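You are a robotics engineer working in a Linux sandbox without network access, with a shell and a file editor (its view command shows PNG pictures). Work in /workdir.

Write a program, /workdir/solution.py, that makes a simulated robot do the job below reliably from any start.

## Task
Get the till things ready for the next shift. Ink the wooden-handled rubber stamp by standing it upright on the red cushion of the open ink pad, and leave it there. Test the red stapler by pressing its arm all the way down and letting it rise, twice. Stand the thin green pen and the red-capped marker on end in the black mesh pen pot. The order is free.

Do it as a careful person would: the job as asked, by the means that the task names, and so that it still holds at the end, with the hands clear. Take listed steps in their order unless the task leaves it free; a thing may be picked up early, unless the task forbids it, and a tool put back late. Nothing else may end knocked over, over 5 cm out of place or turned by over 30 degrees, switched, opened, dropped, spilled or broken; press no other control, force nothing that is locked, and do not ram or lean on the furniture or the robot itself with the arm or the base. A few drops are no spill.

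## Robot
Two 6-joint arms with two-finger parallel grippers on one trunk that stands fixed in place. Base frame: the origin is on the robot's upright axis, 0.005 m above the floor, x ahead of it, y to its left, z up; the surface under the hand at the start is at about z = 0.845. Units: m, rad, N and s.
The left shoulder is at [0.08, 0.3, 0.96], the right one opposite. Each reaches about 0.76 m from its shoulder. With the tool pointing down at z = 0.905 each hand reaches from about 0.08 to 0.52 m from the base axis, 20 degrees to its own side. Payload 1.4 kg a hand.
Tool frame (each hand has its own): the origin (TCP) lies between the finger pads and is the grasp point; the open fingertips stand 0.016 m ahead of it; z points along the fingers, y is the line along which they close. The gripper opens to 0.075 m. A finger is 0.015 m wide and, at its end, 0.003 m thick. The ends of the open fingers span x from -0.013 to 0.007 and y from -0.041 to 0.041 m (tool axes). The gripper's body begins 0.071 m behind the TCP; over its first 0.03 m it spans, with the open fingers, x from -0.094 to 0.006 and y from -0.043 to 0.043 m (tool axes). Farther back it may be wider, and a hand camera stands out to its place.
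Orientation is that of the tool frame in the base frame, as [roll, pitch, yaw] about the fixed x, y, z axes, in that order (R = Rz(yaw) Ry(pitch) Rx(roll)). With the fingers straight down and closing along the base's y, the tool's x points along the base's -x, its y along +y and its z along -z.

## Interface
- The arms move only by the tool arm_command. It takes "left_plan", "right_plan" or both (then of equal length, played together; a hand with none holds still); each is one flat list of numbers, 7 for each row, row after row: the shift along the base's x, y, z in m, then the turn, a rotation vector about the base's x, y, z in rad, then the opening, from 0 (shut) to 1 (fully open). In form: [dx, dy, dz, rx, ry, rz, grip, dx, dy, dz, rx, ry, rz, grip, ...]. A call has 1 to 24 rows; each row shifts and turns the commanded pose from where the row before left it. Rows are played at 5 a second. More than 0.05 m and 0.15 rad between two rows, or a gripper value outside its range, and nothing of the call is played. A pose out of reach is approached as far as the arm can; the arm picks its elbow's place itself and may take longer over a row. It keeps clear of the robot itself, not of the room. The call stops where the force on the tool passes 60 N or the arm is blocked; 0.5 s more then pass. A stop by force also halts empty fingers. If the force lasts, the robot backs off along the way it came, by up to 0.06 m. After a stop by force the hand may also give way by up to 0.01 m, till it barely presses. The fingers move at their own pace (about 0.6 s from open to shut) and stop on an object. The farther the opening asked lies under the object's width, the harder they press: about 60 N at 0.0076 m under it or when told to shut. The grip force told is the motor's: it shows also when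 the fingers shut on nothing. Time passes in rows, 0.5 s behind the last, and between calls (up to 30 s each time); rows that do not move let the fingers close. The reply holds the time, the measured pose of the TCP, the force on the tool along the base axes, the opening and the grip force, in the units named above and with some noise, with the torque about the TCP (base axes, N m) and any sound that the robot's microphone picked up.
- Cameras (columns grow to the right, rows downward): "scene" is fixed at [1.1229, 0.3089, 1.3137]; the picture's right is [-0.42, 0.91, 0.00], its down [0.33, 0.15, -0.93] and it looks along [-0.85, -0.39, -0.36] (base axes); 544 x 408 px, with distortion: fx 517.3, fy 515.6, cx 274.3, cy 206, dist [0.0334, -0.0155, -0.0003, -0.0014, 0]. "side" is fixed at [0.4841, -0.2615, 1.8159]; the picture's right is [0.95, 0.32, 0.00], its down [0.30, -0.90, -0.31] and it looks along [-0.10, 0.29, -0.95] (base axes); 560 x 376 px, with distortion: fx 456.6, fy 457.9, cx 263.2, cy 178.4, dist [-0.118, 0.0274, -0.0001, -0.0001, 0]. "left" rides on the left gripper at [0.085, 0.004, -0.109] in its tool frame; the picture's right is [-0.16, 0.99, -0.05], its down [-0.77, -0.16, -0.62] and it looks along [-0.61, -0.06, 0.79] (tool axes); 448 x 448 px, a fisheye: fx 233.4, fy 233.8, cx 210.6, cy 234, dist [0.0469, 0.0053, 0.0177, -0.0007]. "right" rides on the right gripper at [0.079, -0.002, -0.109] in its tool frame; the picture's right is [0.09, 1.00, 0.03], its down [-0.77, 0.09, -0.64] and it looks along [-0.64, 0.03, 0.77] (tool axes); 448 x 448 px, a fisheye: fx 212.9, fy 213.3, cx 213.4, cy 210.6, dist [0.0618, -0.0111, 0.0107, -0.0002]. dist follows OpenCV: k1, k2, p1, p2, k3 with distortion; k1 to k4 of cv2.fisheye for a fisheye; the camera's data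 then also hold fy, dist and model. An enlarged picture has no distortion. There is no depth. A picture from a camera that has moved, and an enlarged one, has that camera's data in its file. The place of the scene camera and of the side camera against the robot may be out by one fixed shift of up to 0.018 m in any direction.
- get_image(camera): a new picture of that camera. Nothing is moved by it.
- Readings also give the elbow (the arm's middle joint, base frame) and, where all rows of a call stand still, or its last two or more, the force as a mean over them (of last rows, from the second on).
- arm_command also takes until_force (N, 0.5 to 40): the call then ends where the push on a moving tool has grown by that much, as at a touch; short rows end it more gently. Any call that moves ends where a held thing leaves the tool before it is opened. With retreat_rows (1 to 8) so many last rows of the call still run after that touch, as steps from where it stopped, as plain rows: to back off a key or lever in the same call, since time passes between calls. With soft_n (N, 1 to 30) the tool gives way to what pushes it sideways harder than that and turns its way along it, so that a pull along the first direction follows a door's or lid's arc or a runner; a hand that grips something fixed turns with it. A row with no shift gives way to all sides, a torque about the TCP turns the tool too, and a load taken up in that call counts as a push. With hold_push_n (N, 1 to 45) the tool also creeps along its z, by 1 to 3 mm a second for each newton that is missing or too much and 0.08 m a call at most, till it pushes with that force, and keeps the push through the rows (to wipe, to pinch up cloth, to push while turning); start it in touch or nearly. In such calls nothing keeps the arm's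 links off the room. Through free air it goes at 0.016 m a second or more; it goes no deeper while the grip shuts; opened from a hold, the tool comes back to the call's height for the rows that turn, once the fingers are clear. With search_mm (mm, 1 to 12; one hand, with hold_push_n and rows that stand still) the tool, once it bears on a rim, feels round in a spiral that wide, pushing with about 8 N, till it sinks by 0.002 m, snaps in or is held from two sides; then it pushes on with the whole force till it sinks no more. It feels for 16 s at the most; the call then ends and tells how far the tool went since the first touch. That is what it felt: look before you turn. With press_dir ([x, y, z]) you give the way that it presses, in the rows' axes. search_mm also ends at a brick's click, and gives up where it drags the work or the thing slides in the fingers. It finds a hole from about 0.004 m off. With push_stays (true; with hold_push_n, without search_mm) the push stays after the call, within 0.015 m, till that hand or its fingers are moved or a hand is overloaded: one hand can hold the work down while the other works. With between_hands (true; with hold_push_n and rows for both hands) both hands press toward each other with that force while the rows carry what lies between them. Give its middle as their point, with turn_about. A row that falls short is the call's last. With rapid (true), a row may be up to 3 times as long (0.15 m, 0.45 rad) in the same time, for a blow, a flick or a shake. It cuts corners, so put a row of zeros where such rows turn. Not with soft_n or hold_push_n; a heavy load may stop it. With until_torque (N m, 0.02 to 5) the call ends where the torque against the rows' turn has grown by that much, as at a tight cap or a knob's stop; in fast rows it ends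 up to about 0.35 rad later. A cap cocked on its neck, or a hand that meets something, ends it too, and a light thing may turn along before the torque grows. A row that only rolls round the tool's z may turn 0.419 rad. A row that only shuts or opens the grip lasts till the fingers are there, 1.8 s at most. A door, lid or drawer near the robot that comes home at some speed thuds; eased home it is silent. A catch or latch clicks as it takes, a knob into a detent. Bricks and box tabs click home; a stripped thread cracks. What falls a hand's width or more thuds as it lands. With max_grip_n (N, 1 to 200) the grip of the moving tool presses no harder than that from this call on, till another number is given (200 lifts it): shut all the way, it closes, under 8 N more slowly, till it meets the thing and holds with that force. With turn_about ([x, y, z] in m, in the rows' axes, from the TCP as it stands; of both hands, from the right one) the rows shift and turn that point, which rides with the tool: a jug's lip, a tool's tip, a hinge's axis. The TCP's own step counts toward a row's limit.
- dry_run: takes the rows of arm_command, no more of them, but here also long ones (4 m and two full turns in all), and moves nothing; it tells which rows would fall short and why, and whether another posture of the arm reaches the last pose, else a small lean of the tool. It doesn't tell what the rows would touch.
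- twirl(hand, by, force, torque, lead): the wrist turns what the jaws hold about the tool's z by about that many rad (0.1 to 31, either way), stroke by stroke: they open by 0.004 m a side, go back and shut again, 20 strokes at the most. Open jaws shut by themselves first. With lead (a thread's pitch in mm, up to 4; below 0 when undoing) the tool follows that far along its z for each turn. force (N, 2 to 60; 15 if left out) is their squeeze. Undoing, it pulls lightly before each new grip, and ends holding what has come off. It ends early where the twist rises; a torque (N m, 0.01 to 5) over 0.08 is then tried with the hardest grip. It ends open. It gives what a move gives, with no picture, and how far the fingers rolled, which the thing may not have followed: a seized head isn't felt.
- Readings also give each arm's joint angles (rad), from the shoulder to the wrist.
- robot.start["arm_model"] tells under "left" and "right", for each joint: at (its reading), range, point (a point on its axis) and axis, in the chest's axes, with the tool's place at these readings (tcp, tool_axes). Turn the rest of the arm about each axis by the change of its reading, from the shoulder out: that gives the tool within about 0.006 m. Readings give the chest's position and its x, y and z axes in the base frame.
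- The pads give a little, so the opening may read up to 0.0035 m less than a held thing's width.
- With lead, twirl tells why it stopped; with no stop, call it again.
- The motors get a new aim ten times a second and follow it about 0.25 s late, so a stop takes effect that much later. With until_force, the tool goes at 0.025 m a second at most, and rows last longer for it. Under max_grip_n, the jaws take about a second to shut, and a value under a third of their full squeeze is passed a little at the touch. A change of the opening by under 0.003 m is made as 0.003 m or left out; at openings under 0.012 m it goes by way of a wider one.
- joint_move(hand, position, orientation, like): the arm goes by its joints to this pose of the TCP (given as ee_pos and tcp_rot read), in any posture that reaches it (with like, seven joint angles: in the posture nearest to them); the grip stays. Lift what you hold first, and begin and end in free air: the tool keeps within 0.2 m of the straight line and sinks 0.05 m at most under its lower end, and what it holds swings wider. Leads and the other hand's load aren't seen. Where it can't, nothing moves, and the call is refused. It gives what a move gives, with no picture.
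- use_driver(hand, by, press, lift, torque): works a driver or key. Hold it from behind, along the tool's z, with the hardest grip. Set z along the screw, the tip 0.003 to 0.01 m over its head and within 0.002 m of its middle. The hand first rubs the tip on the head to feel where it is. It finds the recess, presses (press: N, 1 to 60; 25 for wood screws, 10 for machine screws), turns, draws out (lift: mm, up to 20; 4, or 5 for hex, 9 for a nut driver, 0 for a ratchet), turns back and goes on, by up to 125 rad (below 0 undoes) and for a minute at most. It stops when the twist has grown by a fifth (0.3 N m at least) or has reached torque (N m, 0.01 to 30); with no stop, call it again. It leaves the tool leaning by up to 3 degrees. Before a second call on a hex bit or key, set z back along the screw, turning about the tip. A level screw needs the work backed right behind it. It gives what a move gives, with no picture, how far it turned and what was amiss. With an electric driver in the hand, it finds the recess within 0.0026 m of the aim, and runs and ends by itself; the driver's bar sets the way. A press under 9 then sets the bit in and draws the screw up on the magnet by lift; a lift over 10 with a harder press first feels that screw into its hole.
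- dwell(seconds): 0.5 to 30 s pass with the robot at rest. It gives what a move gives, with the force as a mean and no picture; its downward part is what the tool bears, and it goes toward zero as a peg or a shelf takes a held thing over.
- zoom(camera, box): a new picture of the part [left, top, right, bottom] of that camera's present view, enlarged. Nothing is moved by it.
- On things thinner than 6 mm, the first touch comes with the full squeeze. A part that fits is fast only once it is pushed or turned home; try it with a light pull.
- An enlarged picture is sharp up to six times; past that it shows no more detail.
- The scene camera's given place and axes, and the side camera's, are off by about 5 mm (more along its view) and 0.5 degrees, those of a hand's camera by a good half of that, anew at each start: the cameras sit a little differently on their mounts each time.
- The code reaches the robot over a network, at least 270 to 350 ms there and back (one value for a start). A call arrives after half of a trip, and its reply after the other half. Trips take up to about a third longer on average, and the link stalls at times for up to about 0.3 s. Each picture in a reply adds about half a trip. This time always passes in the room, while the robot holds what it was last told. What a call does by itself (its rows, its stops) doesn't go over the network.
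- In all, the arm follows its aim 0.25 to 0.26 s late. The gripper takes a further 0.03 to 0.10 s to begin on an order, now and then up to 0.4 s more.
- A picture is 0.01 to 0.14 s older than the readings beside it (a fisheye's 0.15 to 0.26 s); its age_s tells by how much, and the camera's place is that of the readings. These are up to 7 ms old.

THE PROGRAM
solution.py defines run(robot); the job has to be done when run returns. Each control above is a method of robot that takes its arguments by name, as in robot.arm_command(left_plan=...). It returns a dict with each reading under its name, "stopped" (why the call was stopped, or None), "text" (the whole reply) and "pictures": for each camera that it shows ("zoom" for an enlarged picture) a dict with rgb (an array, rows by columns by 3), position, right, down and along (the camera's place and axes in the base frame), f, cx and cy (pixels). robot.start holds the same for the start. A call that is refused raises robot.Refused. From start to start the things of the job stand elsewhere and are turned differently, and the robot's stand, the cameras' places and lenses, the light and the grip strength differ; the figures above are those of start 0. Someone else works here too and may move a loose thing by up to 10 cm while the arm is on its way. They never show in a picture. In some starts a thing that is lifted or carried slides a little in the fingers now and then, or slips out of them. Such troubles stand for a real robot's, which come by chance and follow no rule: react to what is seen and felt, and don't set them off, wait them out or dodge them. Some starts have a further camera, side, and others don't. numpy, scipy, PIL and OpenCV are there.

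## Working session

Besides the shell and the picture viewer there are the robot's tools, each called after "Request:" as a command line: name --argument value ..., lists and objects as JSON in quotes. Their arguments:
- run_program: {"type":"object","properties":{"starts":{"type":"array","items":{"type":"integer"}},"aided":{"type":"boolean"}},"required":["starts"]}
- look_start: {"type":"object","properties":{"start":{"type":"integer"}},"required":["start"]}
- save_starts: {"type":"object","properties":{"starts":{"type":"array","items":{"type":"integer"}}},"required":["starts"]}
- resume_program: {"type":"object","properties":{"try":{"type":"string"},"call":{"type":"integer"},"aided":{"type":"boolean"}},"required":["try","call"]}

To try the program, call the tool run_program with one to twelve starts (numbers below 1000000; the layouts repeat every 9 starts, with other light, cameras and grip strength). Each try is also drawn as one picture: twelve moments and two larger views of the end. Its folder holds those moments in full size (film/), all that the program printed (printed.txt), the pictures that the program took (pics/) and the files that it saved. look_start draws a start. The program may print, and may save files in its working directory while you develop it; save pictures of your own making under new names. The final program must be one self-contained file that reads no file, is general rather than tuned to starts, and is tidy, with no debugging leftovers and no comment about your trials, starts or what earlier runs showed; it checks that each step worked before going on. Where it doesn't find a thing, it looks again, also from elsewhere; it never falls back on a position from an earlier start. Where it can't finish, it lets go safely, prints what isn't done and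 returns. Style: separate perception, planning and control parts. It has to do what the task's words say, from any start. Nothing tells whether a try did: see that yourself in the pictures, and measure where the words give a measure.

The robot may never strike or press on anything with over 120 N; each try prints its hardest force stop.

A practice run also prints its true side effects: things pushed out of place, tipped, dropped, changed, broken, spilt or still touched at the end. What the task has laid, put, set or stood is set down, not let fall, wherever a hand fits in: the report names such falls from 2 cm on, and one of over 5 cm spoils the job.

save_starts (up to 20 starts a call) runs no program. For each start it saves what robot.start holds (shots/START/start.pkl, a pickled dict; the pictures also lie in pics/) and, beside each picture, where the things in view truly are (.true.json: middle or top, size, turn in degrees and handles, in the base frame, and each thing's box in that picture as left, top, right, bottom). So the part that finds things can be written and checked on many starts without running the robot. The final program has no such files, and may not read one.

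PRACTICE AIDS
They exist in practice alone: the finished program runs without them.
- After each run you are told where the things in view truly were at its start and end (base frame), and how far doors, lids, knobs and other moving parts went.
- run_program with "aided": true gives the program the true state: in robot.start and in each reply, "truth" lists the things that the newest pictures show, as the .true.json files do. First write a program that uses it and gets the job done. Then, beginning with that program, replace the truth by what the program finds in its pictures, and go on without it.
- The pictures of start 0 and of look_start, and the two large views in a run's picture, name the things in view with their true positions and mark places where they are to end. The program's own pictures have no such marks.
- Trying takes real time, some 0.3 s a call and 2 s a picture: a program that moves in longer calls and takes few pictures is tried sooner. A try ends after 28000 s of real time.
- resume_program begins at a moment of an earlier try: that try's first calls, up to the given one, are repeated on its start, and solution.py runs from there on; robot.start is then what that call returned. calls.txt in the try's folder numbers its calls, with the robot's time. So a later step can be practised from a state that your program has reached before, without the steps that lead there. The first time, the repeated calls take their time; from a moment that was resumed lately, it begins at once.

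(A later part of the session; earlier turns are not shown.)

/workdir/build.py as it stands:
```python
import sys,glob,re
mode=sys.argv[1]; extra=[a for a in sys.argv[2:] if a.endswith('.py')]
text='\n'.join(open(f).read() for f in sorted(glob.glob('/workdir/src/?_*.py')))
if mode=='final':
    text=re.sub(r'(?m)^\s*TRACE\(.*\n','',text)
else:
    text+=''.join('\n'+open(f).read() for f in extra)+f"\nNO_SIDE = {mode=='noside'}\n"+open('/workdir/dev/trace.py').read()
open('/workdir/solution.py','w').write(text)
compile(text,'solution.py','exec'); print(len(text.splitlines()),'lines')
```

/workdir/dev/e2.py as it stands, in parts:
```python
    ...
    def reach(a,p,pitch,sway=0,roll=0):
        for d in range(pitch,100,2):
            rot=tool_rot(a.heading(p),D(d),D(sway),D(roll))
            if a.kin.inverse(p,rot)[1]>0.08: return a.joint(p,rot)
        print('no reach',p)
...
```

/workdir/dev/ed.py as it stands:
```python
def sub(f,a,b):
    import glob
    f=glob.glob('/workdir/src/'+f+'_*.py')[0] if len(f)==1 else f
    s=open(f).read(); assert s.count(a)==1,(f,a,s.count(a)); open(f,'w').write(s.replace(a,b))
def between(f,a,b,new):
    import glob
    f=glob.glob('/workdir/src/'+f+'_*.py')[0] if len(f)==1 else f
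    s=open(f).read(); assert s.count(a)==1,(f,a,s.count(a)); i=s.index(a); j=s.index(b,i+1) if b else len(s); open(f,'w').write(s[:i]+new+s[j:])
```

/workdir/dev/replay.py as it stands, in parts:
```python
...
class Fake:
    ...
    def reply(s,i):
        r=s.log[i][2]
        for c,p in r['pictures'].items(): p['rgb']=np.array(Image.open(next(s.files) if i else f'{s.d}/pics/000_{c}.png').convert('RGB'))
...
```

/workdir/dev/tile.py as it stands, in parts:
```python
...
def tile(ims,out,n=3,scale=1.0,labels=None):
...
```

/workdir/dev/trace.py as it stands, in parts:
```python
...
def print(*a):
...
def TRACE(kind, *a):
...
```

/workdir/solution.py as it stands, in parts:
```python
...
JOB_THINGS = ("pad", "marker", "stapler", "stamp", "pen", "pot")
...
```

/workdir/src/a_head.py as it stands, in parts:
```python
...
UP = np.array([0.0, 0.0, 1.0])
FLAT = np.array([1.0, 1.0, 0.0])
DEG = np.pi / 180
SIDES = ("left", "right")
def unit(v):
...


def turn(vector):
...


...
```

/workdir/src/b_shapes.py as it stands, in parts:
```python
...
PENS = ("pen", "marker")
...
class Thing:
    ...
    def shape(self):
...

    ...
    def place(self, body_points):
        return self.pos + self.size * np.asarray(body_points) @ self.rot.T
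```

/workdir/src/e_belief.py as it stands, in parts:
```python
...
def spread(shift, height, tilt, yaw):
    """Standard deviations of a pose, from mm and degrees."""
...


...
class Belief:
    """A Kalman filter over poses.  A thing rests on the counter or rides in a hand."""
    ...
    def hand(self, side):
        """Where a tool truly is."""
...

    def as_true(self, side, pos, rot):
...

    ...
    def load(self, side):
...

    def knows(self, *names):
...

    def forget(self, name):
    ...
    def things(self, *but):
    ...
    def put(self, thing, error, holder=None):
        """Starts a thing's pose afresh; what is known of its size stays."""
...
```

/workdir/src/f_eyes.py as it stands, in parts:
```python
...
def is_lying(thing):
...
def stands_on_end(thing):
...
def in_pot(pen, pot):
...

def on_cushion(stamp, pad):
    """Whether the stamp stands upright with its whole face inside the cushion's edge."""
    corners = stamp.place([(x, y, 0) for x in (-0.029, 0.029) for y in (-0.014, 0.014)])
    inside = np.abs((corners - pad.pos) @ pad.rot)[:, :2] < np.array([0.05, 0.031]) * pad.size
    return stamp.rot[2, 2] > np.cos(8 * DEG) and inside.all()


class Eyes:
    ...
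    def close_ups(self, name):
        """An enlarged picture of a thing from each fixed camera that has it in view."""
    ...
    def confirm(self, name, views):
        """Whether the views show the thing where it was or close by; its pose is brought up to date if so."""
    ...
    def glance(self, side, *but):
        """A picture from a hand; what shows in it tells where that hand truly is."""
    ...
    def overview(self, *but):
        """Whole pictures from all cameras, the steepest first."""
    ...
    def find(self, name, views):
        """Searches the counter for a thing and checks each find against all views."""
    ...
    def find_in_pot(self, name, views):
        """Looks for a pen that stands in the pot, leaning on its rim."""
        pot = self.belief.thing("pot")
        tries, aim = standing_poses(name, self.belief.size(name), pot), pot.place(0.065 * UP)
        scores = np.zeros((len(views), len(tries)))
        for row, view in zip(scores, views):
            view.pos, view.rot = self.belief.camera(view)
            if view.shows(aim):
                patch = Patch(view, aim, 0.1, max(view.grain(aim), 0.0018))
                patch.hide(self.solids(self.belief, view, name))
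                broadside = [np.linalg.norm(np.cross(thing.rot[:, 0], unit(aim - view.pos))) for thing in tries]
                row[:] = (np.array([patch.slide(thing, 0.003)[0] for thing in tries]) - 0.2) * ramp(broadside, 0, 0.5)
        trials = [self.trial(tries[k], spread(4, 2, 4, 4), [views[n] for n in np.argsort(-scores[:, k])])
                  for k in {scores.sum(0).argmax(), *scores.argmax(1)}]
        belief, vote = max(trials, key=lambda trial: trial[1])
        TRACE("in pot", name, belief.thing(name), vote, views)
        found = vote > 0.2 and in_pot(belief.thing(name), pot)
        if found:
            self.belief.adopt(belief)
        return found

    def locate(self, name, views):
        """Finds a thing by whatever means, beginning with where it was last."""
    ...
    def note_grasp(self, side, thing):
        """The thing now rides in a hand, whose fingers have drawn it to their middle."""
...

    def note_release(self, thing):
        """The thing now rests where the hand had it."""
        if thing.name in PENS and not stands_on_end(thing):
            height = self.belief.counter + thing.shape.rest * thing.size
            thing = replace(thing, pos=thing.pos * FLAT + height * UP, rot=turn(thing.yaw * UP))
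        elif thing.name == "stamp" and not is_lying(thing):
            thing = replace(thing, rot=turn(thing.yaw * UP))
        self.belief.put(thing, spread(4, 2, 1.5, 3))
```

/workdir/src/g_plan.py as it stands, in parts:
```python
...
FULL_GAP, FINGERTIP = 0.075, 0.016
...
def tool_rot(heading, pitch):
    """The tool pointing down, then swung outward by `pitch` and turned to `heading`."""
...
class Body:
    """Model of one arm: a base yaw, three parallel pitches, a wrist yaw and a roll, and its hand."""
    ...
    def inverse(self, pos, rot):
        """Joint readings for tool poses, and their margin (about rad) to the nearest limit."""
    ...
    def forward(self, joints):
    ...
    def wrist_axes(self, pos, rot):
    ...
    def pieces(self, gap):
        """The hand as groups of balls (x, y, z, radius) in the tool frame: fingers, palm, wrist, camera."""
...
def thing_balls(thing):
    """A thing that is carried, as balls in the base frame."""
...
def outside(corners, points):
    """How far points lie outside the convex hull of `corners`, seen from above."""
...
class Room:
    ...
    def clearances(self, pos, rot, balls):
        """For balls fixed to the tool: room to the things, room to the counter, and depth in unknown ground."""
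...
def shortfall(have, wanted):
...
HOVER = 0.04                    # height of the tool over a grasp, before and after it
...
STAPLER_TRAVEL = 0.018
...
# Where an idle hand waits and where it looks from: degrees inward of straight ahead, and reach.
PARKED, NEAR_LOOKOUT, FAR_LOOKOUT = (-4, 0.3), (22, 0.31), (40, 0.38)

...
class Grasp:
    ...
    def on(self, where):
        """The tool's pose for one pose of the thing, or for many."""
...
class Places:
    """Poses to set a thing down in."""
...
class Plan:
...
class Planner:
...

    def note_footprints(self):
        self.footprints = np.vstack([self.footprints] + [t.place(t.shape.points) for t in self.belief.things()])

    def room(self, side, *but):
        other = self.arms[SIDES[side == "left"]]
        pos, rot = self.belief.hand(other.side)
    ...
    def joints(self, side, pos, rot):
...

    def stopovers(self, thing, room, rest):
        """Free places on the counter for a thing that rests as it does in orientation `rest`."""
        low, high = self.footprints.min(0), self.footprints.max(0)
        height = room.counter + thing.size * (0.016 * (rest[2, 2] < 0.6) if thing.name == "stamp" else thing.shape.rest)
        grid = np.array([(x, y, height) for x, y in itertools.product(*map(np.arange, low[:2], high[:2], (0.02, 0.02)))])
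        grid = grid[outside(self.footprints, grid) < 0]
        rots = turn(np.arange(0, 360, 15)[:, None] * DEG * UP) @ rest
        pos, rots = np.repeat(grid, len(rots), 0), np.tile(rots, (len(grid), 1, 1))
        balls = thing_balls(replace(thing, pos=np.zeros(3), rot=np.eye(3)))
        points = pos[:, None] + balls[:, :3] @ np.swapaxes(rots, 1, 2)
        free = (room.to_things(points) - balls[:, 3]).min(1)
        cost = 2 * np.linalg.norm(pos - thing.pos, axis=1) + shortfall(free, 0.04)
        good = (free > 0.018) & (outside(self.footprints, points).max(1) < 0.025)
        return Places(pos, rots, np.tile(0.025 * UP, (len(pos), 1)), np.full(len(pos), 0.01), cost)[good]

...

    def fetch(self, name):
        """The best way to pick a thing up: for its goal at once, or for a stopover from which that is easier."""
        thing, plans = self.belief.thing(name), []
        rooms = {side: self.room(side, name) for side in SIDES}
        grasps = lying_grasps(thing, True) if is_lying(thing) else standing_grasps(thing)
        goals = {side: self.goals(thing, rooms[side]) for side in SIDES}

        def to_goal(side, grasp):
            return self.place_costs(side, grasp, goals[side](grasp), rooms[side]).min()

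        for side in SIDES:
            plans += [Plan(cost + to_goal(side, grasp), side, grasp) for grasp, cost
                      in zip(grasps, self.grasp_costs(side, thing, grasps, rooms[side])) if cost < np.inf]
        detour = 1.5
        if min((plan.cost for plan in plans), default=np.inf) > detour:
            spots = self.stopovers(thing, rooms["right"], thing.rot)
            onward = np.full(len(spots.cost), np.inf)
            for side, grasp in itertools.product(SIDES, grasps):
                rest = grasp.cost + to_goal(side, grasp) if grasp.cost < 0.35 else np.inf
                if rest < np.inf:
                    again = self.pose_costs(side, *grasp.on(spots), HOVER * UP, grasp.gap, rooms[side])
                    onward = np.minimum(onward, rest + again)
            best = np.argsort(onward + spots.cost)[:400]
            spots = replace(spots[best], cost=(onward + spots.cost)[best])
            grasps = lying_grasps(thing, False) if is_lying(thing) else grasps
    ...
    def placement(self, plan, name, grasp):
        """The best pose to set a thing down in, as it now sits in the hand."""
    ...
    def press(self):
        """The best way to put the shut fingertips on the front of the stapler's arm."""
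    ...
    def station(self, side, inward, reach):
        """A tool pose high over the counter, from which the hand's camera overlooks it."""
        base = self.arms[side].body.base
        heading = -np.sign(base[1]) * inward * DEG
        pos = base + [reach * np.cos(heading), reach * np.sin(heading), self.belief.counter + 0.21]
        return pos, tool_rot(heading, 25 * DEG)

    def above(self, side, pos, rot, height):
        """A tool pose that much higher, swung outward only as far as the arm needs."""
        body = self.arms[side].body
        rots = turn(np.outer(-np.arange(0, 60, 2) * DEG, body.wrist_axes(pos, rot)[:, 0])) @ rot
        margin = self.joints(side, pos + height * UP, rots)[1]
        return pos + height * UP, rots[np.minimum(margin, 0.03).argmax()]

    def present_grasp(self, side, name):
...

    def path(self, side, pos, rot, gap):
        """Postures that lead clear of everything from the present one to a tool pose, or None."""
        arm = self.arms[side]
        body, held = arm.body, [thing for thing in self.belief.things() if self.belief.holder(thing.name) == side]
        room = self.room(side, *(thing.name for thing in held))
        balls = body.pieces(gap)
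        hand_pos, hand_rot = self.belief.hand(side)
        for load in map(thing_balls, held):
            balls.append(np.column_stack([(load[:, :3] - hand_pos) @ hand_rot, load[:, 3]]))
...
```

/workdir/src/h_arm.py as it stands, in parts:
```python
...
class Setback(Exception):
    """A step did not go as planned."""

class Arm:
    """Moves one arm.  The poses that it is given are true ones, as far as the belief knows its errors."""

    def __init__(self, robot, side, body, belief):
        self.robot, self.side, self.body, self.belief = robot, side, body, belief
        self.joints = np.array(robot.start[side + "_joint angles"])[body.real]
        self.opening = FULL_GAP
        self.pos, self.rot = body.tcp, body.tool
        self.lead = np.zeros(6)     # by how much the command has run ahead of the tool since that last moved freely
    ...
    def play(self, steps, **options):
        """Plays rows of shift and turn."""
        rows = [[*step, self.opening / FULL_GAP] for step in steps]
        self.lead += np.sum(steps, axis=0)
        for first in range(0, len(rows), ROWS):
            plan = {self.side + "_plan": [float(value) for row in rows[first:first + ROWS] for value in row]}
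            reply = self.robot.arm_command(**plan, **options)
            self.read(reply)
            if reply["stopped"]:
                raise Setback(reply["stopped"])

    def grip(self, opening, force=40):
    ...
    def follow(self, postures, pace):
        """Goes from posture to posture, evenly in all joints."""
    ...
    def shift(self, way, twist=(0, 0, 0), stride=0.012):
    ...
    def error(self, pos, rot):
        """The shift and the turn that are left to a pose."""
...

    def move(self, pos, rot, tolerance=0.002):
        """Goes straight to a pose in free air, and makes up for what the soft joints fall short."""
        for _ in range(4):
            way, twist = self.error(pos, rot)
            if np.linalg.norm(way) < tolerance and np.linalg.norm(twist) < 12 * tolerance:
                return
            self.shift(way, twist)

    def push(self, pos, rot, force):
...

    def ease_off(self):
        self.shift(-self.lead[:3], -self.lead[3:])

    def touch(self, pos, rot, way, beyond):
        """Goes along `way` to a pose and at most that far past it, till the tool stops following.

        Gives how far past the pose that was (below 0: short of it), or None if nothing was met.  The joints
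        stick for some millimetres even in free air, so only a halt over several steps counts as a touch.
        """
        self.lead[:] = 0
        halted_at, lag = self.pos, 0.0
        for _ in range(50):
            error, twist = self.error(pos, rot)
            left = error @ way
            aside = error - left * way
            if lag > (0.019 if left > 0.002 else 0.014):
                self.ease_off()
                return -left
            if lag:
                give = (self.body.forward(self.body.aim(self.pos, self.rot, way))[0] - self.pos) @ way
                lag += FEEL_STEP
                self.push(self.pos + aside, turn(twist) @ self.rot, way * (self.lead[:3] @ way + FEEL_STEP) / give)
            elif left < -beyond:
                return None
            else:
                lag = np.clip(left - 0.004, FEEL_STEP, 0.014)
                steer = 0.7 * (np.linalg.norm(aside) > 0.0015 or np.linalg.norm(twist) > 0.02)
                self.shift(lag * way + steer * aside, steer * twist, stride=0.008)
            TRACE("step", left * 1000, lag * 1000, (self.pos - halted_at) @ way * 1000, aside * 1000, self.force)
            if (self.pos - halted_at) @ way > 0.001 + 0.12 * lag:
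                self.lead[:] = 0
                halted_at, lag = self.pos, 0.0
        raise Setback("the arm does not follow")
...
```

```bash
cd /workdir && tail -2 /tmp/013_start7.txt | cut -c1-150; cat > dev/p.py <<'E'
from ed import *
sub('f','''        found = vote > 0.2 and in_pot(belief.thing(name), pot)
''','''        expected = self.belief.knows(name) and in_pot(self.belief.thing(name), pot)
        found = vote > (0.05 if expected else 0.2) and in_pot(belief.thing(name), pot)
''')
# ---- planning
between('g','    def stopovers(','    def fetch(','''    def free_spots(self, thing, room, rest):
        """Free places on the counter for a thing that is tilted as in orientation `rest`."""
        low, high = self.footprints.min(0), self.footprints.max(0)
        height = room.counter + max(-(thing.shape.points @ rest[2]).min(), 0) * thing.size
        grid = np.array([(x, y, height) for x in np.arange(low[0], high[0], 0.02)
                         for y in np.arange(low[1], high[1], 0.02)])
        grid = grid[outside(self.footprints, grid) < 0]
        rots = turn(np.arange(0, 360, 15)[:, None] * DEG * UP) @ rest
        pos, rots = np.repeat(grid, len(rots), 0), np.tile(rots, (len(grid), 1, 1))
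        balls = thing_balls(replace(thing, pos=np.zeros(3), rot=np.eye(3)))
        points = pos[:, None] + balls[:, :3] @ np.swapaxes(rots, 1, 2)
        free = (room.to_things(points) - balls[:, 3]).min(1)
        cost = 2 * np.linalg.norm(pos - thing.pos, axis=1) + shortfall(free, 0.04)
        good = (free > 0.018) & (outside(self.footprints, points).max(1) < 0.025)
        return Places(pos, rots, np.tile(0.025 * UP, (len(pos), 1)), np.full(len(pos), 0.01), cost)[good]

    def refuges(self, side, name):
        """Places on the counter for a held thing that cannot go to its goal; the flatter it lies, the better."""
        thing, room = self.belief.thing(name), self.room(side, name)
        if name == "stamp":
            rests = [(turn([angle * DEG, 0, 0]), abs(angle) / 30) for angle in (0, -90, 90)]
        else:
            rests = [(turn([0, angle * DEG, 0]), abs(angle) / 6) for angle in range(-60, 61, 20)]
        spots = [(self.free_spots(thing, room, rest), cost) for rest, cost in rests]
        columns = zip(*(vars(replace(places, cost=places.cost + cost)).values() for places, cost in spots))
        return Places(*map(np.concatenate, columns))

''')
sub('g','''            spots = self.stopovers(thing, rooms["right"], thing.rot)
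''','''            spots = self.free_spots(thing, rooms["right"], settled(thing, self.belief.counter).rot)
''')
between('f','    def note_release',None,'''    def note_release(self, thing):
        """The thing now rests where the hand had it."""
        self.belief.put(settled(thing, self.belief.counter), spread(4, 2, 1.5, 3))
''')
sub('f','''def on_cushion(''','''def settled(thing, counter):
    """The thing as it comes to rest when it is let go."""
    if thing.name in PENS and not stands_on_end(thing):
        height = counter + thing.shape.rest * thing.size
        return replace(thing, pos=thing.pos * FLAT + height * UP, rot=turn(thing.yaw * UP))
    return thing if is_lying(thing) else replace(thing, rot=turn(thing.yaw * UP))


def on_cushion(''')
sub('g','''rooms["right"], settled(thing, self.belief.counter).rot)
''','''rooms["right"], thing.rot if name == "stamp" and is_lying(thing) else np.eye(3))
''')
sub('g','''self.belief.counter + 0.21]
        return pos, tool_rot(heading, 25 * DEG)''','''self.belief.counter + 0.23]
        return pos, tool_rot(heading, 38 * DEG)''')
sub('g','(-4, 0.3), (22, 0.31), (40, 0.38)','(-4, 0.32), (20, 0.34), (38, 0.41)')
sub('g','''    def above(self, side, pos, rot, height):
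        """A tool pose that much higher, swung outward only as far as the arm needs."""
        body = self.arms[side].body
        rots = turn(np.outer(-np.arange(0, 60, 2) * DEG, body.wrist_axes(pos, rot)[:, 0])) @ rot
        margin = self.joints(side, pos + height * UP, rots)[1]
        return pos + height * UP, rots[np.minimum(margin, 0.03).argmax()]
''','''    def near(self, side, pos, rot):
        """A tool pose at that place, swung outward or inward only as far as the arm needs."""
        swings = np.array(sorted(range(-60, 61, 2), key=abs)) * DEG
        rots = turn(np.outer(swings, self.arms[side].body.wrist_axes(pos, rot)[:, 0])) @ rot
        return pos, rots[np.minimum(self.joints(side, pos, rots)[1], 0.03).argmax()]

    def gate(self, side, pos, rot):
        """Where a pen is brought upright, short of a tool pose over the pot: if it falls here, it stays in reach."""
        return self.near(side, pos - 0.1 * unit((pos - self.arms[side].body.base) * FLAT), rot)
''')
between('g','    def path(',None,'''    def path(self, side, pos, rot):
        """Postures that lead clear of everything from the present one to a tool pose, or None."""
        body, rate = self.arms[side].body, self.path_rating(side)
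        first, (last, margin) = body.inverse(*self.belief.readings[side])[0], self.joints(side, pos, rot)
        if margin < -0.06:
            return None

        def option(vias):
            corners = np.vstack([first, np.clip([*vias, last], body.range[:, 0] + 0.02, body.range[:, 1] - 0.02)])
            return (*rate(corners), corners)

        def over(pose, heights):
            return [self.joints(side, *self.near(side, pose[0] + height * UP, pose[1]))[0] for height in heights]

        ups, downs = over(self.belief.hand(side), (0.02, 0.06, 0.11, 0.17)), over((pos, rot), (0, 0.03, 0.08, 0.14))
        cost, lack, corners = min(map(option, [(), *itertools.product(ups, downs)]), key=lambda rated: rated[0])
        for width in np.geomspace(0.3, 0.04, 150 * (len(corners) > 2 or lack > 0)):
            vias = corners[1:-1] if len(corners) > 2 else np.linspace(first, last, 4)[1:-1]
            tried = option(vias + width * self.random.normal(size=vias.shape) * (self.random.random(vias.shape) < 0.4))
            if tried[0] < cost:
                cost, lack, corners = tried
        TRACE("path", side, cost, lack, len(corners))
        return corners if lack < 0.004 else None

    def path_rating(self, side):
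        """A function that gives the cost of a path through some postures, and by how much it lacks room."""
        arm, name = self.arms[side], self.belief.load(side)
        room, balls, overhang = self.room(side, name), np.vstack(arm.body.pieces(arm.gap)), 0.0
        if name:
            load, (hand_pos, hand_rot) = thing_balls(self.belief.thing(name)), self.belief.hand(side)
            load[:, :3] = (load[:, :3] - hand_pos) @ hand_rot
            balls, overhang = np.vstack([balls, load]), np.linalg.norm(load[:, :3], axis=1).max()

        def rate(corners):
            legs = np.linalg.norm(np.diff(corners, axis=0) * [1, 1, 0.8, 0.6, 0.5, 0.3], axis=1)
            postures = np.vstack([np.linspace(*corners[k:k + 2], 2 + int(leg / 0.03)) for k, leg in enumerate(legs)])
            pos, rot = self.belief.as_true(side, *arm.body.forward(postures))
            to_things, height, unknown = room.clearances(pos, rot, balls)
            free = np.minimum(to_things, height + 0.012).min(1)
            tight = 8 * shortfall(free, 0.035) + 30 * unknown.max(1)
            if name:    # The load may swing down in the fingers, and should not fall far.
                levers = load[:, :3] @ np.swapaxes(rot, 1, 2)
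                lengths = np.linalg.norm(levers, axis=-1, keepdims=True)
                swung = np.concatenate([lengths * unit(levers - k * lengths * UP) for k in (0.7, 2.5)], 1)
                tight += 8 * shortfall(room.to_things(pos[:, None] + swung).min(1), 0.04)
                tight += 8 * height[:, -len(load):].mean(1)
            lack = max(min(0.012, free[0], free[-1]) - 0.002 - free.min(), 0)
            return legs.sum() * (1 + tight.mean()) + 1000 * lack, lack

        return rate
''')
sub('g','''        room, balls, overhang = self.room(side, name), np.vstack(arm.body.pieces(arm.gap)), 0.0
''','''        room, balls = self.room(side, name), np.vstack(arm.body.pieces(arm.gap))
''')
sub('g','''            balls, overhang = np.vstack([balls, load]), np.linalg.norm(load[:, :3], axis=1).max()
''','''            balls = np.vstack([balls, load])
''')
sub('g','''    def note_footprints(self):
        self.footprints = np.vstack([self.footprints] + [t.place(t.shape.points) for t in self.belief.things()])
''','''    def note_footprints(self):
        points = np.vstack([self.footprints] + [thing.place(thing.shape.points) for thing in self.belief.things()])
        if len(points):
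            self.footprints = points[cv2.convexHull(np.float32(points[:, :2]), returnPoints=False)[:, 0]]
''')
E
cd dev && python p.py && cd .. && cat > src/i_job.py <<'E'

# ======================================================================================================
# The job
# ======================================================================================================

CHORES = {"stapler": "pressing the stapler twice", "stamp": "standing the stamp on the ink pad",
          "pen": "standing the pen in the pot", "marker": "standing the marker in the pot"}
GOALS = {"stamp": "pad", "pen": "pot", "marker": "pot"}
WIDTHS = {"stamp": 0.03, "pen": 0.009, "marker": 0.0175}
MOST_TRIES = 10


class Mishap(Setback):
    """A setback that is no fault of the plan."""


class Job:
    def __init__(self, robot):
        start = robot.start
        bodies = {side: Body(start, side) for side in SIDES}
        counter = np.mean([start[side + "_ee_pos"][2] for side in SIDES]) - 0.038
        self.belief = Belief(list(start["pictures"]), counter, {side: bodies[side].wrist_axes for side in SIDES})
        self.arms = {side: Arm(robot, side, bodies[side], self.belief) for side in SIDES}
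        self.eyes, self.planner = Eyes(robot, self.belief, self.arms), Planner(self.belief, self.arms)
        self.troubles = (Setback, robot.Refused)
        self.tries = dict.fromkeys(CHORES, 0)
        self.presses = 0

    # ---- getting about and looking

    def travel(self, side, pos, rot):
        arm = self.arms[side]
        if arm.is_at(pos, rot, 0.012):
            return
        postures = self.planner.path(side, pos, rot)
        if postures is None:
            raise Setback(f"no clear way for the {side} hand")
        arm.follow(postures, 0.7 if self.belief.load(side) else 1.0)
        if not arm.is_at(pos, rot, 0.04):
            raise Setback(f"the {side} hand did not arrive")

    def rise(self, side, height, back=0.0):
        pos, rot = self.belief.hand(side)
        self.arms[side].move(*self.planner.near(side, pos + height * UP - back * rot[:, 2], rot), tolerance=0.01)

    def stand_back(self, side, station=PARKED):
        self.travel(side, *self.planner.station(side, *station))
        if self.arms[side].opening < FULL_GAP:
            self.arms[side].grip(FULL_GAP)

    def survey(self):
        """Looks over the whole counter, from further lookouts while something is not found."""
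        missing = list(JOB_THINGS)
        for stations in ((NEAR_LOOKOUT, NEAR_LOOKOUT), (PARKED, FAR_LOOKOUT), (FAR_LOOKOUT, PARKED)):
            for side, station in sorted(zip(SIDES, stations), key=lambda pair: self.arms[pair[0]].pos[2]):
                self.stand_back(side, station)
            views = self.eyes.overview()
            missing = [name for name in missing if not self.eyes.locate(name, views)]
            for side in SIDES:
                self.stand_back(side)
            if not missing:
                break
        for name in missing:
            self.belief.forget(name)
        self.planner.note_footprints()

    def recheck(self, side, name):
        """Looks at a thing again from where the hand is.  Tells whether it is still about where it was."""
        before = self.belief.thing(name)
        view = self.eyes.glance(side, name)
        for other in [name, *view.misses]:
            seen = self.eyes.confirm(other, [view, *self.eyes.close_ups(other)])
            if not (seen or self.eyes.find(other, self.eyes.overview(other))) and other == name:
                raise Setback(f"the {name} is out of sight")
        TRACE("recheck", name, before.distance(self.belief.thing(name)))
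        return before.distance(self.belief.thing(name)) < 0.012

    def approach(self, plan, name, heights):
        """Comes down over a thing in stages, with a look at each."""
        arm = self.arms[plan.side]
        for height in heights:
            pos, rot = plan.grasp.on(self.belief.thing(name))
            if height < HOVER:
                arm.move(pos + height * UP, rot)
            else:
                self.travel(plan.side, *self.planner.near(plan.side, pos + height * UP, rot))
            if not self.recheck(plan.side, name):
                raise Mishap(f"the {name} is no longer where it was")
            if arm.opening != plan.grasp.gap:
                arm.grip(plan.grasp.gap)

    # ---- the stapler

    def test_stapler(self, plan):
        self.approach(plan, "stapler", (0.09, HOVER, 0.015))
        arm = self.arms[plan.side]
        while self.presses < 2:
            stapler = self.belief.thing("stapler")
            short = arm.touch(*plan.grasp.on(stapler), -UP, -0.005)
            TRACE("stapler touched", short)
            if short > 0.012:
                raise Setback("the fingers met something over the stapler")
            if not arm.press(STAPLER_TRAVEL * stapler.size):
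                raise Setback("the stapler's arm did not go all the way down")
            self.presses += 1
            if not self.recheck(plan.side, "stapler"):
                raise Setback("the stapler's arm has not come back to where it was")
        self.rise(plan.side, HOVER)

    # ---- picking up and setting down

    def pick(self, plan, name):
        side, arm, lying = plan.side, self.arms[plan.side], is_lying(self.belief.thing(name))
        self.approach(plan, name, (0.09, HOVER, 0.024))
        short = arm.touch(*plan.grasp.on(self.belief.thing(name)), -UP, 0.01 if lying else -0.0015)
        TRACE("down at grasp", name, short)
        if short > 0.007:
            raise Setback(f"the fingers met something over the {name}")
        if not self.recheck(side, name):
            raise Setback(f"the {name} has shifted")
        thing = self.belief.thing(name)
        arm.grip(0)
        TRACE("gripped", name, arm.gap)
        if not -0.006 < arm.gap - WIDTHS[name] * thing.size < 0.005:
            arm.grip(plan.grasp.gap)
            raise Setback(f"the fingers missed the {name}")
        self.eyes.note_grasp(side, thing)
        self.rise(side, 0.028)

    def check_load(self, side, name):
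        """Feels whether a thing is still in the fingers, and looks how it sits there.  Tells whether it showed."""
        if self.arms[side].gap < 0.4 * WIDTHS[name]:
            raise Mishap(f"the {name} has slipped from the fingers")
        seen = self.eyes.confirm(name, [self.eyes.glance(side), *self.eyes.close_ups(name)])
        TRACE("load", name, seen, self.arms[side].gap, self.planner.present_grasp(side, name).pos)
        return seen

    def carry(self, plan, name):
        """Takes the held thing to just over where it is to go; gives that place and the grasp."""
        side, arm = plan.side, self.arms[plan.side]
        for _ in range(7):
            if not self.check_load(side, name):
                raise Setback(f"the {name} does not show in the fingers")
            grasp = self.planner.present_grasp(side, name)
            place = self.planner.placement(plan, name, grasp)
            if place is None:
                raise Mishap(f"the {name} cannot be put in its place as it is held")
            pos, rot = grasp.on(place)
            over = pos + place.lift, rot
            if arm.is_at(*over, 0.016):
                arm.move(*over)
                return place, grasp
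            far_from_pot = name in PENS and not plan.stopovers and not arm.is_at(*over, 0.14, 0.7)
            self.travel(side, *(self.planner.gate(side, *over) if far_from_pot else over))
            if not (plan.stopovers or far_from_pot):
                self.recheck(side, GOALS[name])
        raise Setback(f"the {name} did not come to rest over its place")

    def set_down(self, plan, name):
        """Carries the held thing to its place, and lets go once it is felt and seen to be there."""
        side, arm = plan.side, self.arms[plan.side]
        for _ in range(3):
            place, grasp = self.carry(plan, name)
            pos, rot = grasp.on(place)
            short = arm.touch(pos, rot, -unit(place.lift), place.beyond)
            self.check_load(side, name)
            miss = np.linalg.norm(self.belief.thing(name).pos - place.pos)
            TRACE("down at place", name, short, miss)
            if miss < (0.013 if name == "stamp" else 0.02) and (plan.stopovers or self.recheck(side, GOALS[name])):
                return self.let_go(side, name)
            arm.move(pos + place.lift, rot, tolerance=0.005)
        raise Setback(f"the {name} does not go down in its place")

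    def let_go(self, side, name):
        arm, thing, grasp = self.arms[side], self.belief.thing(name), self.planner.present_grasp(side, name)
        arm.grip(arm.gap + 0.007)
        self.eyes.note_release(thing)
        arm.grip(grasp.release_gap)
        self.rise(side, 0.035, back=0.025)

    def put_back(self, side, name):
        """Sets a held thing down on a free part of the counter, going by touch."""
        grasp = self.planner.present_grasp(side, name)
        place = self.planner.placement(Plan(0, side, grasp, self.planner.refuges(side, name)), name, grasp)
        if place:
            pos, rot = grasp.on(place)
            self.travel(side, pos + place.lift, rot)
        self.arms[side].touch(*self.belief.hand(side), -UP, 0.15)
        self.let_go(side, name)

    def free_hands(self):
        """Sets down what a hand still holds, and lifts both hands off whatever they are at."""
        for side, arm in self.arms.items():
            name = self.belief.load(side)
            if name and arm.gap > 0.4 * WIDTHS[name]:
                self.put_back(side, name)
            elif name:
                self.belief.forget(name)
                arm.grip(0.015)
            if self.belief.hand(side)[0][2] < self.belief.counter + 0.1:
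                self.rise(side, 0.05)

    # ---- the whole

    def is_done(self, name):
        if name == "stapler":
            return self.presses >= 2
        if not self.belief.knows(name, GOALS[name]):
            return False
        thing, goal = self.belief.thing(name), self.belief.thing(GOALS[name])
        return on_cushion(thing, goal) if name == "stamp" else in_pot(thing, goal)

    def take_stock(self):
        """Frees and withdraws the hands, and sees how things stand.  Tells whether that worked."""
        for _ in range(4):
            try:
                self.free_hands()
                self.survey()
                return True
            except self.troubles as trouble:
                print(f"Setback in standing back: {trouble}")
        return False

    def attempt(self, name):
        """Takes a chore one step further, or learns that the plan for it does not work."""
        plan = None
        try:
            for needed in (name, GOALS.get(name, name)):
                if not self.belief.knows(needed):
                    raise Setback(f"the {needed} is not to be seen")
            plan = self.planner.press() if name == "stapler" else self.planner.fetch(name)
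            if plan is None:
                raise Setback(f"no hand gets at the {name}")
            TRACE("plan", name, plan.cost, plan.side, plan.grasp.pos, plan.grasp.cost, plan.stopovers and "stopover")
            if name == "stapler":
                self.test_stapler(plan)
            else:
                self.pick(plan, name)
                self.set_down(plan, name)
        except self.troubles as trouble:
            print(f"Setback in {CHORES[name]}: {trouble}")
            if plan and not isinstance(trouble, Mishap):
                self.planner.failed[name].append(plan)
        self.tries[name] += 1 if plan else 4

    def run(self):
        while self.take_stock():
            left = [name for name in CHORES if not self.is_done(name) and self.tries[name] < MOST_TRIES]
            if not left:
                break
            self.attempt(min(left, key=lambda name: self.tries[name] // 4))
        undone = [words for name, words in CHORES.items() if not self.is_done(name)]
        print("Not done: " + "; ".join(undone) + "." if undone else "All done.")


def run(robot):
    Job(robot).run()
E
cat > dev/p.py <<'E'
from ed import *
sub('i','''class Mishap(Setback):
    """A setback that is no fault of the plan."""


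''','')
sub('h','''class Arm:''','''class Mishap(Setback):
    """A setback that is no fault of the plan."""


class Arm:''')
sub('h','''                raise Setback(reply["stopped"])
''','''                raise (Mishap if "held thing" in reply["stopped"] else Setback)(reply["stopped"])
''')
sub('h','''    def move(self, pos, rot, tolerance=0.002):
        """Goes straight to a pose in free air, and makes up for what the soft joints fall short."""
        for _ in range(4):
            way, twist = self.error(pos, rot)
            if np.linalg.norm(way) < tolerance and np.linalg.norm(twist) < 12 * tolerance:
                return
            self.shift(way, twist)
''','''    def is_at(self, pos, rot, distance, angle=None):
        way, twist = self.error(pos, rot)
        return np.linalg.norm(way) < distance and np.linalg.norm(twist) < (angle or 0.008 + 8 * distance)

    def move(self, pos, rot, tolerance=0.002):
        """Goes straight to a pose in free air, and makes up for what the soft joints fall short."""
        for _ in range(4):
            if not self.is_at(pos, rot, tolerance):
                self.shift(*self.error(pos, rot))
''')
sub('h','''        Gives how far past the pose that was (below 0: short of it), or None if nothing was met.  The joints
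        stick for some millimetres even in free air, so only a halt over several steps counts as a touch.
''','''        Gives how far short of the pose it ends.  The joints stick for some millimetres even in free air, so
        only a halt over several steps counts as a touch.
''')
sub('h','''                self.ease_off()
                return -left
''','''                self.shift(-self.lead[:3], -self.lead[3:])
                return left
''')
sub('h','''            elif left < -beyond:
                return None
''','''            elif left < -beyond:
                return left
''')
sub('h','''    def ease_off(self):
        self.shift(-self.lead[:3], -self.lead[3:])

''','')
sub('b','''        return self.pos + self.size * np.asarray(body_points) @ self.rot.T
''','''        return self.pos + self.size * np.asarray(body_points) @ self.rot.T

    def distance(self, other):
        """The farthest that any of its points lies from where it is in another pose."""
        return np.linalg.norm(self.place(self.shape.points) - other.place(self.shape.points), axis=1).max()
''')
E
cd dev && python p.py && cd .. && python build.py dev
```

```text
/013_start7 324 pen    truly 1 found 0 WRONG  0.0   [-1.8  2.4  0.2] yaw 11.0 
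/013_start7 324 marker truly 0 found 0   0.0   
1862 lines
```

Request:
run_program --starts '[7,13,14,16,17,18]' --aided true

```text
start 7: the program ran to its end; ended at 527 s after 365 calls; force stops 0; side effects: none; picture: runs/014_start7/film.png
truly, at the start (base frame, m): rubber stamp middle [0.665, 0.028, 0.899], turned -105.0 degrees; ink pad top [0.569, 0.185, 0.874], turned -72.0 degrees; pen middle [0.519, -0.059, 0.865], turned -92.0 degrees; pen pot middle [0.665, -0.194, 0.908], turned -81.0 degrees; stapler arm middle [0.473, 0.056, 0.9], turned to -0.0 degrees (shut 0.0, open 9.0); marker pen middle [0.526, -0.182, 0.869], turned -5.0 degrees; ink pad middle [0.604, 0.196, 0.868], turned -72.0 degrees; front blue clip middle [0.524, -0.507, 0.915], turned to 160.0 degrees (shut 0.0, open 160.0); stapler middle [0.472, 0.055, 0.875], turned 62.0 degrees; stapled receipt bundle middle [0.652, -0.479, 0.875], turned -112.0 degrees; clear plastic box middle [0.629, -0.543, 0.901], turned -109.0 degrees; back blue clip middle [0.735, -0.579, 0.915], turned to 160.0 degrees (shut 0.0, open 160.0)
truly, at the end (base frame, m): rubber stamp middle [0.572, 0.185, 0.913], turned -69.0 degrees; ink pad top [0.569, 0.185, 0.874], turned -72.0 degrees; pen middle [0.659, -0.198, 0.922], turned -176.0 degrees; pen pot middle [0.665, -0.194, 0.908], turned -81.0 degrees; stapler arm middle [0.472, 0.057, 0.9], turned to -0.0 degrees (shut 0.0, open 9.0); marker pen middle [0.66, -0.177, 0.93], turned 39.0 degrees; front blue clip middle [0.524, -0.507, 0.915], turned to 160.0 degrees (shut 0.0, open 160.0); ink pad middle [0.604, 0.196, 0.868], turned -72.0 degrees; stapler middle [0.471, 0.056, 0.875], turned 62.0 degrees; stapled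 receipt bundle middle [0.652, -0.479, 0.875], turned -112.0 degrees; clear plastic box middle [0.629, -0.543, 0.901], turned -109.0 degrees
truly, parts that move: stapler arm turns from 0 (shut) to 9 (open) degrees: -0 at the start, -0 to 9 on the way, -0 at the end; front blue clip turns from 0 (shut) to 160 (open) degrees: 160 at the start, 160 to 160 on the way, 160 at the end; back blue clip turns from 0 (shut) to 160 (open) degrees: 160 at the start, 160 to 160 on the way, 160 at the end; printer feed button slides from 0 (shut) to 3 (open) mm: -0 at the start, -0 to -0 on the way, -0 at the end; left bar cupboard door turns from 0 (shut) to 108 (open) degrees: 0 at the start, 0 to 0 on the way, 0 at the end
[365] All done.
[365] cpu 118 calls 365 robot time 526.6

start 13: the program ran to its end; ended at 702 s after 443 calls; force stops 0; side effects: none; picture: runs/014_start13/film.png
truly, at the start (base frame, m): rubber stamp middle [0.594, -0.117, 0.889], turned -110.0 degrees; ink pad top [0.529, 0.058, 0.864], turned -81.0 degrees; pen middle [0.445, -0.161, 0.855], turned -85.0 degrees; pen pot middle [0.595, -0.313, 0.9], turned -86.0 degrees; stapler arm middle [0.463, -0.038, 0.888], turned to -0.0 degrees (shut 0.0, open 9.0); marker pen middle [0.424, -0.303, 0.859], turned 5.0 degrees; stapler middle [0.461, -0.038, 0.865], turned -22.0 degrees; ink pad middle [0.565, 0.063, 0.858], turned -81.0 degrees; stapled receipt bundle middle [0.443, -0.6, 0.865], turned -129.0 degrees; front blue clip middle [0.312, -0.589, 0.905], turned to 160.0 degrees (shut 0.0, open 160.0); voucher card middle [0.734, -0.197, 0.85], turned -109.0 degrees; clear plastic box middle [0.403, -0.654, 0.891], turned -126.0 degrees; back blue clip middle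 [0.494, -0.719, 0.905], turned to 160.0 degrees (shut 0.0, open 160.0); place mat middle [0.804, 0.44, 0.851], its own corners [[0.67, 0.681, 0.852], [0.637, 0.24, 0.852], [0.932, 0.206, 0.852], [0.965, 0.647, 0.854]], 100% lying open; binder clip middle [0.804, -0.113, 0.858], turned -110.0 degrees
truly, at the end (base frame, m): rubber stamp middle [0.534, 0.061, 0.903], turned -80.0 degrees; ink pad top [0.53, 0.058, 0.864], turned -81.0 degrees; pen middle [0.59, -0.316, 0.913], turned 5.0 degrees; pen pot middle [0.594, -0.313, 0.9], turned -86.0 degrees; stapler arm middle [0.463, -0.038, 0.888], turned to -0.0 degrees (shut 0.0, open 9.0); marker pen middle [0.578, -0.299, 0.922], turned 18.0 degrees; front blue clip middle [0.312, -0.589, 0.905], turned to 160.0 degrees (shut 0.0, open 160.0); stapled receipt bundle middle [0.443, -0.6, 0.865], turned -129.0 degrees; clear plastic box middle [0.403, -0.654, 0.891], turned -126.0 degrees; stapler middle [0.461, -0.037, 0.865], turned -22.0 degrees; ink pad middle [0.565, 0.063, 0.858], turned -81.0 degrees; back blue clip middle [0.494, -0.719, 0.905], turned to 160.0 degrees (shut 0.0, open 160.0)
truly, parts that move: stapler arm turns from 0 (shut) to 9 (open) degrees: -0 at the start, -0 to 9 on the way, -0 at the end; front blue clip turns from 0 (shut) to 160 (open) degrees: 160 at the start, 160 to 160 on the way, 160 at the end; back blue clip turns from 0 (shut) to 160 (open) degrees: 160 at the start, 160 to 160 on the way, 160 at the end; printer feed button slides from 0 (shut) to 3 (open) mm: -0 at the start, -0 to -0 on the way, -0 at the end; left bar cupboard door turns from 0 (shut) to 108 (open) degrees: 0 at the start, 0 to 0 on the way, 0 at the end
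[151] Setback in standing the pen in the pot: stopped in row 2 (right hand): the held thing left the tool; the commanded pose is now the measured one
[195] Setback in standing the pen in the pot: stopped in row 9 (right hand): the held thing left the tool; the commanded pose is now the measured one
[443] All done.
[443] cpu 157 calls 443 robot time 701.4

start 14: the program ran to its end; ended at 587 s after 372 calls; force stops 0; side effects: none; picture: runs/014_start14/film.png
truly, at the start (base frame, m): rubber stamp middle [0.545, 0.019, 0.888], turned -92.0 degrees; ink pad top [0.512, 0.196, 0.863], turned -91.0 degrees; pen middle [0.421, -0.075, 0.854], turned -104.0 degrees; pen pot middle [0.577, -0.184, 0.9], turned -102.0 degrees; stapler arm middle [0.41, 0.113, 0.888], turned to -0.0 degrees (shut 0.0, open 9.0); marker pen middle [0.42, -0.181, 0.858], turned 1.0 degrees; front blue clip middle [0.385, -0.416, 0.904], turned to 160.0 degrees (shut 0.0, open 160.0); ink pad middle [0.548, 0.195, 0.857], turned -91.0 degrees; stapled receipt bundle middle [0.503, -0.474, 0.864], turned -150.0 degrees; stapler middle [0.409, 0.114, 0.864], turned -44.0 degrees; clear plastic box middle [0.446, -0.51, 0.89], turned -147.0 degrees; back blue clip middle [0.507, -0.604, 0.904], turned to 160.0 degrees (shut 0.0, open 160.0); voucher card middle [0.681, -0.148, 0.849], turned -54.0 degrees; binder clip middle [0.731, 0.042, 0.858], turned -65.0 degrees; place mat middle [0.709, 0.582, 0.851], its own corners [[0.551, 0.807, 0.851], [0.566, 0.365, 0.852], [0.862, 0.363, 0.851], [0.847, 0.805, 0.853]], 100% lying open; printer feed button middle [0.834, 0.202, 0.937], slid to -0.0 (shut 0.0, open 0.003)
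truly, at the end (base frame, m): rubber stamp middle [0.516, 0.196, 0.902], turned -91.0 degrees; ink pad top [0.512, 0.196, 0.863], turned -91.0 degrees; pen middle [0.585, -0.194, 0.914], turned 1.0 degrees; pen pot middle [0.578, -0.183, 0.9], turned -102.0 degrees; stapler arm middle [0.41, 0.113, 0.888], turned to -0.0 degrees (shut 0.0, open 9.0); marker pen middle [0.569, -0.184, 0.918], turned 49.0 degrees; front blue clip middle [0.385, -0.416, 0.904], turned to 160.0 degrees (shut 0.0, open 160.0); clear plastic box middle [0.446, -0.51, 0.89], turned -147.0 degrees; stapled receipt bundle middle [0.503, -0.474, 0.864], turned -150.0 degrees; ink pad middle [0.548, 0.195, 0.857], turned -91.0 degrees; stapler middle [0.409, 0.114, 0.864], turned -44.0 degrees; back blue clip middle [0.507, -0.604, 0.904], turned to 160.0 degrees (shut 0.0, open 160.0); voucher card middle [0.681, -0.148, 0.849], turned -54.0 degrees
truly, parts that move: stapler arm turns from 0 (shut) to 9 (open) degrees: -0 at the start, -0 to 9 on the way, -0 at the end; front blue clip turns from 0 (shut) to 160 (open) degrees: 160 at the start, 160 to 160 on the way, 160 at the end; back blue clip turns from 0 (shut) to 160 (open) degrees: 160 at the start, 160 to 160 on the way, 160 at the end; printer feed button slides from 0 (shut) to 3 (open) mm: -0 at the start, -0 to -0 on the way, -0 at the end
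[132] Setback in standing the pen in the pot: the pen is no longer where it was
[372] All done.
[372] cpu 137 calls 372 robot time 586.6

start 16: the program ran to its end; ended at 679 s after 455 calls; force stops 0; side effects: none; picture: runs/014_start16/film.png
truly, at the start (base frame, m): rubber stamp middle [0.665, 0.028, 0.899], turned -105.0 degrees; ink pad top [0.569, 0.185, 0.874], turned -72.0 degrees; pen middle [0.519, -0.059, 0.865], turned -92.0 degrees; pen pot middle [0.665, -0.194, 0.908], turned -81.0 degrees; stapler arm middle [0.473, 0.056, 0.9], turned to -0.0 degrees (shut 0.0, open 9.0); marker pen middle [0.526, -0.182, 0.869], turned -5.0 degrees; ink pad middle [0.604, 0.196, 0.868], turned -72.0 degrees; stapler middle [0.472, 0.055, 0.875], turned 62.0 degrees; front blue clip middle [0.524, -0.507, 0.915], turned to 160.0 degrees (shut 0.0, open 160.0); stapled receipt bundle middle [0.652, -0.479, 0.875], turned -112.0 degrees; clear plastic box middle [0.629, -0.543, 0.901], turned -109.0 degrees; back blue clip middle [0.735, -0.579, 0.915], turned to 160.0 degrees (shut 0.0, open 160.0)
truly, at the end (base frame, m): rubber stamp middle [0.574, 0.185, 0.913], turned -72.0 degrees; ink pad top [0.569, 0.185, 0.874], turned -72.0 degrees; pen middle [0.686, -0.192, 0.93], turned 10.0 degrees; pen pot middle [0.666, -0.194, 0.908], turned -81.0 degrees; stapler arm middle [0.472, 0.056, 0.9], turned to -0.0 degrees (shut 0.0, open 9.0); marker pen middle [0.664, -0.174, 0.93], turned 175.0 degrees; front blue clip middle [0.524, -0.507, 0.915], turned to 160.0 degrees (shut 0.0, open 160.0); ink pad middle [0.604, 0.196, 0.868], turned -72.0 degrees; stapler middle [0.472, 0.055, 0.875], turned 62.0 degrees; stapled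 receipt bundle middle [0.652, -0.479, 0.875], turned -112.0 degrees; clear plastic box middle [0.629, -0.543, 0.901], turned -109.0 degrees
truly, parts that move: stapler arm turns from 0 (shut) to 9 (open) degrees: -0 at the start, -0 to 9 on the way, -0 at the end; front blue clip turns from 0 (shut) to 160 (open) degrees: 160 at the start, 160 to 160 on the way, 160 at the end; back blue clip turns from 0 (shut) to 160 (open) degrees: 160 at the start, 160 to 160 on the way, 160 at the end; printer lid turns from 0 (shut) to 95 (open) degrees: -0 at the start, -0 to -0 on the way, -0 at the end; printer feed button slides from 0 (shut) to 3 (open) mm: -0 at the start, -0 to -0 on the way, -0 at the end; left bar cupboard door turns from 0 (shut) to 108 (open) degrees: 0 at the start, 0 to 0 on the way, 0 at the end
[296] Setback in standing the marker in the pot: the marker is no longer where it was
[455] All done.
[455] cpu 159 calls 455 robot time 679.0

start 17: the program ran to its end; ended at 621 s after 415 calls; force stops 0; side effects: none; picture: runs/014_start17/film.png
truly, at the start (base frame, m): rubber stamp middle [0.596, -0.013, 0.887], turned -101.0 degrees; ink pad top [0.551, 0.132, 0.862], turned -78.0 degrees; pen middle [0.449, -0.062, 0.853], turned -106.0 degrees; pen pot middle [0.586, -0.205, 0.899], turned -100.0 degrees; stapler arm middle [0.41, 0.058, 0.887], turned to -0.0 degrees (shut 0.0, open 9.0); marker pen middle [0.442, -0.191, 0.858], turned 1.0 degrees; stapled receipt bundle middle [0.418, -0.497, 0.864], turned -54.0 degrees; back blue clip middle [0.547, -0.48, 0.903], turned to 160.0 degrees (shut 0.0, open 160.0); stapler middle [0.409, 0.057, 0.864], turned 37.0 degrees; ink pad middle [0.586, 0.139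, 0.856], turned -78.0 degrees; clear plastic box middle [0.46, -0.55, 0.889], turned -51.0 degrees; front blue clip middle [0.372, -0.62, 0.903], turned to 160.0 degrees (shut 0.0, open 160.0); voucher card middle [0.72, -0.17, 0.849], turned -80.0 degrees
truly, at the end (base frame, m): rubber stamp middle [0.55, 0.136, 0.901], turned -77.0 degrees; ink pad top [0.551, 0.132, 0.862], turned -78.0 degrees; pen middle [0.592, -0.207, 0.913], turned -7.0 degrees; pen pot middle [0.586, -0.205, 0.899], turned -100.0 degrees; stapler arm middle [0.41, 0.058, 0.887], turned to -0.0 degrees (shut 0.0, open 9.0); marker pen middle [0.589, -0.181, 0.923], turned -4.0 degrees; stapled receipt bundle middle [0.418, -0.497, 0.864], turned -54.0 degrees; back blue clip middle [0.547, -0.48, 0.903], turned to 160.0 degrees (shut 0.0, open 160.0); clear plastic box middle [0.46, -0.55, 0.889], turned -51.0 degrees; stapler middle [0.409, 0.057, 0.864], turned 37.0 degrees; front blue clip middle [0.372, -0.62, 0.903], turned to 160.0 degrees (shut 0.0, open 160.0); ink pad middle [0.586, 0.139, 0.856], turned -78.0 degrees; voucher card middle [0.72, -0.17, 0.849], turned -80.0 degrees
truly, parts that move: stapler arm turns from 0 (shut) to 9 (open) degrees: -0 at the start, -0 to 9 on the way, -0 at the end; back blue clip turns from 0 (shut) to 160 (open) degrees: 160 at the start, 160 to 160 on the way, 160 at the end; front blue clip turns from 0 (shut) to 160 (open) degrees: 160 at the start, 160 to 160 on the way, 160 at the end; printer feed button slides from 0 (shut) to 3 (open) mm: -0 at the start, -0 to -0 on the way, -0 at the end; left bar cupboard door turns from 0 (shut) to 108 (open) degrees: 0 at the start, 0 to 0 on the way, 0 at the end
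[415] All done.
[415] cpu 149 calls 415 robot time 621.1

start 18: the program ran to its end; ended at 731 s after 492 calls; force stops 0; side effects: none; picture: runs/014_start18/film.png
truly, at the start (base frame, m): rubber stamp middle [0.62, 0.058, 0.884], turned -76.0 degrees; ink pad top [0.53, 0.216, 0.859], turned -105.0 degrees; pen middle [0.455, -0.028, 0.85], turned -82.0 degrees; pen pot middle [0.613, -0.167, 0.894], turned -99.0 degrees; stapler arm middle [0.42, 0.125, 0.889], turned to -0.0 degrees (shut 0.0, open 9.0); marker pen middle [0.447, -0.15, 0.854], turned -22.0 degrees; front blue clip middle [0.378, -0.41, 0.9], turned to 160.0 degrees (shut 0.0, open 160.0); ink pad middle [0.565, 0.207, 0.853], turned -105.0 degrees; stapler middle [0.419, 0.125, 0.862], turned -21.0 degrees; stapled receipt bundle middle [0.505, -0.442, 0.86], turned -138.0 degrees; clear plastic box middle [0.457, -0.489, 0.886], turned -135.0 degrees; back blue clip middle [0.536, -0.568, 0.9], turned to 160.0 degrees (shut 0.0, open 160.0); binder clip middle [0.735, 0.024, 0.86], turned -10.0 degrees
truly, at the end (base frame, m): rubber stamp middle [0.534, 0.218, 0.898], turned -105.0 degrees; ink pad top [0.53, 0.216, 0.859], turned -105.0 degrees; pen middle [0.594, -0.176, 0.915], turned 20.0 degrees; pen pot middle [0.612, -0.168, 0.894], turned -99.0 degrees; stapler arm middle [0.42, 0.125, 0.889], turned to -0.0 degrees (shut 0.0, open 9.0); marker pen middle [0.605, -0.149, 0.916], turned -30.0 degrees; front blue clip middle [0.378, -0.41, 0.9], turned to 160.0 degrees (shut 0.0, open 160.0); clear plastic box middle [0.457, -0.489, 0.886], turned -135.0 degrees; stapled receipt bundle middle [0.505, -0.442, 0.86], turned -138.0 degrees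; stapler middle [0.419, 0.125, 0.862], turned -21.0 degrees; ink pad middle [0.565, 0.207, 0.853], turned -105.0 degrees; back blue clip middle [0.536, -0.568, 0.9], turned to 160.0 degrees (shut 0.0, open 160.0)
truly, parts that move: stapler arm turns from 0 (shut) to 9 (open) degrees: -0 at the start, -0 to 9 on the way, -0 at the end; front blue clip turns from 0 (shut) to 160 (open) degrees: 160 at the start, 160 to 160 on the way, 160 at the end; back blue clip turns from 0 (shut) to 160 (open) degrees: 160 at the start, 160 to 160 on the way, 160 at the end; printer feed button slides from 0 (shut) to 3 (open) mm: -0 at the start, -0 to -0 on the way, -0 at the end; left bar cupboard door turns from 0 (shut) to 108 (open) degrees: 0 at the start, 0 to 0 on the way, 0 at the end
[139] Setback in standing the pen in the pot: the pen is no longer where it was
[180] Setback in standing the pen in the pot: the pen does not show in the fingers
[492] All done.
[492] cpu 164 calls 492 robot time 730.9
```

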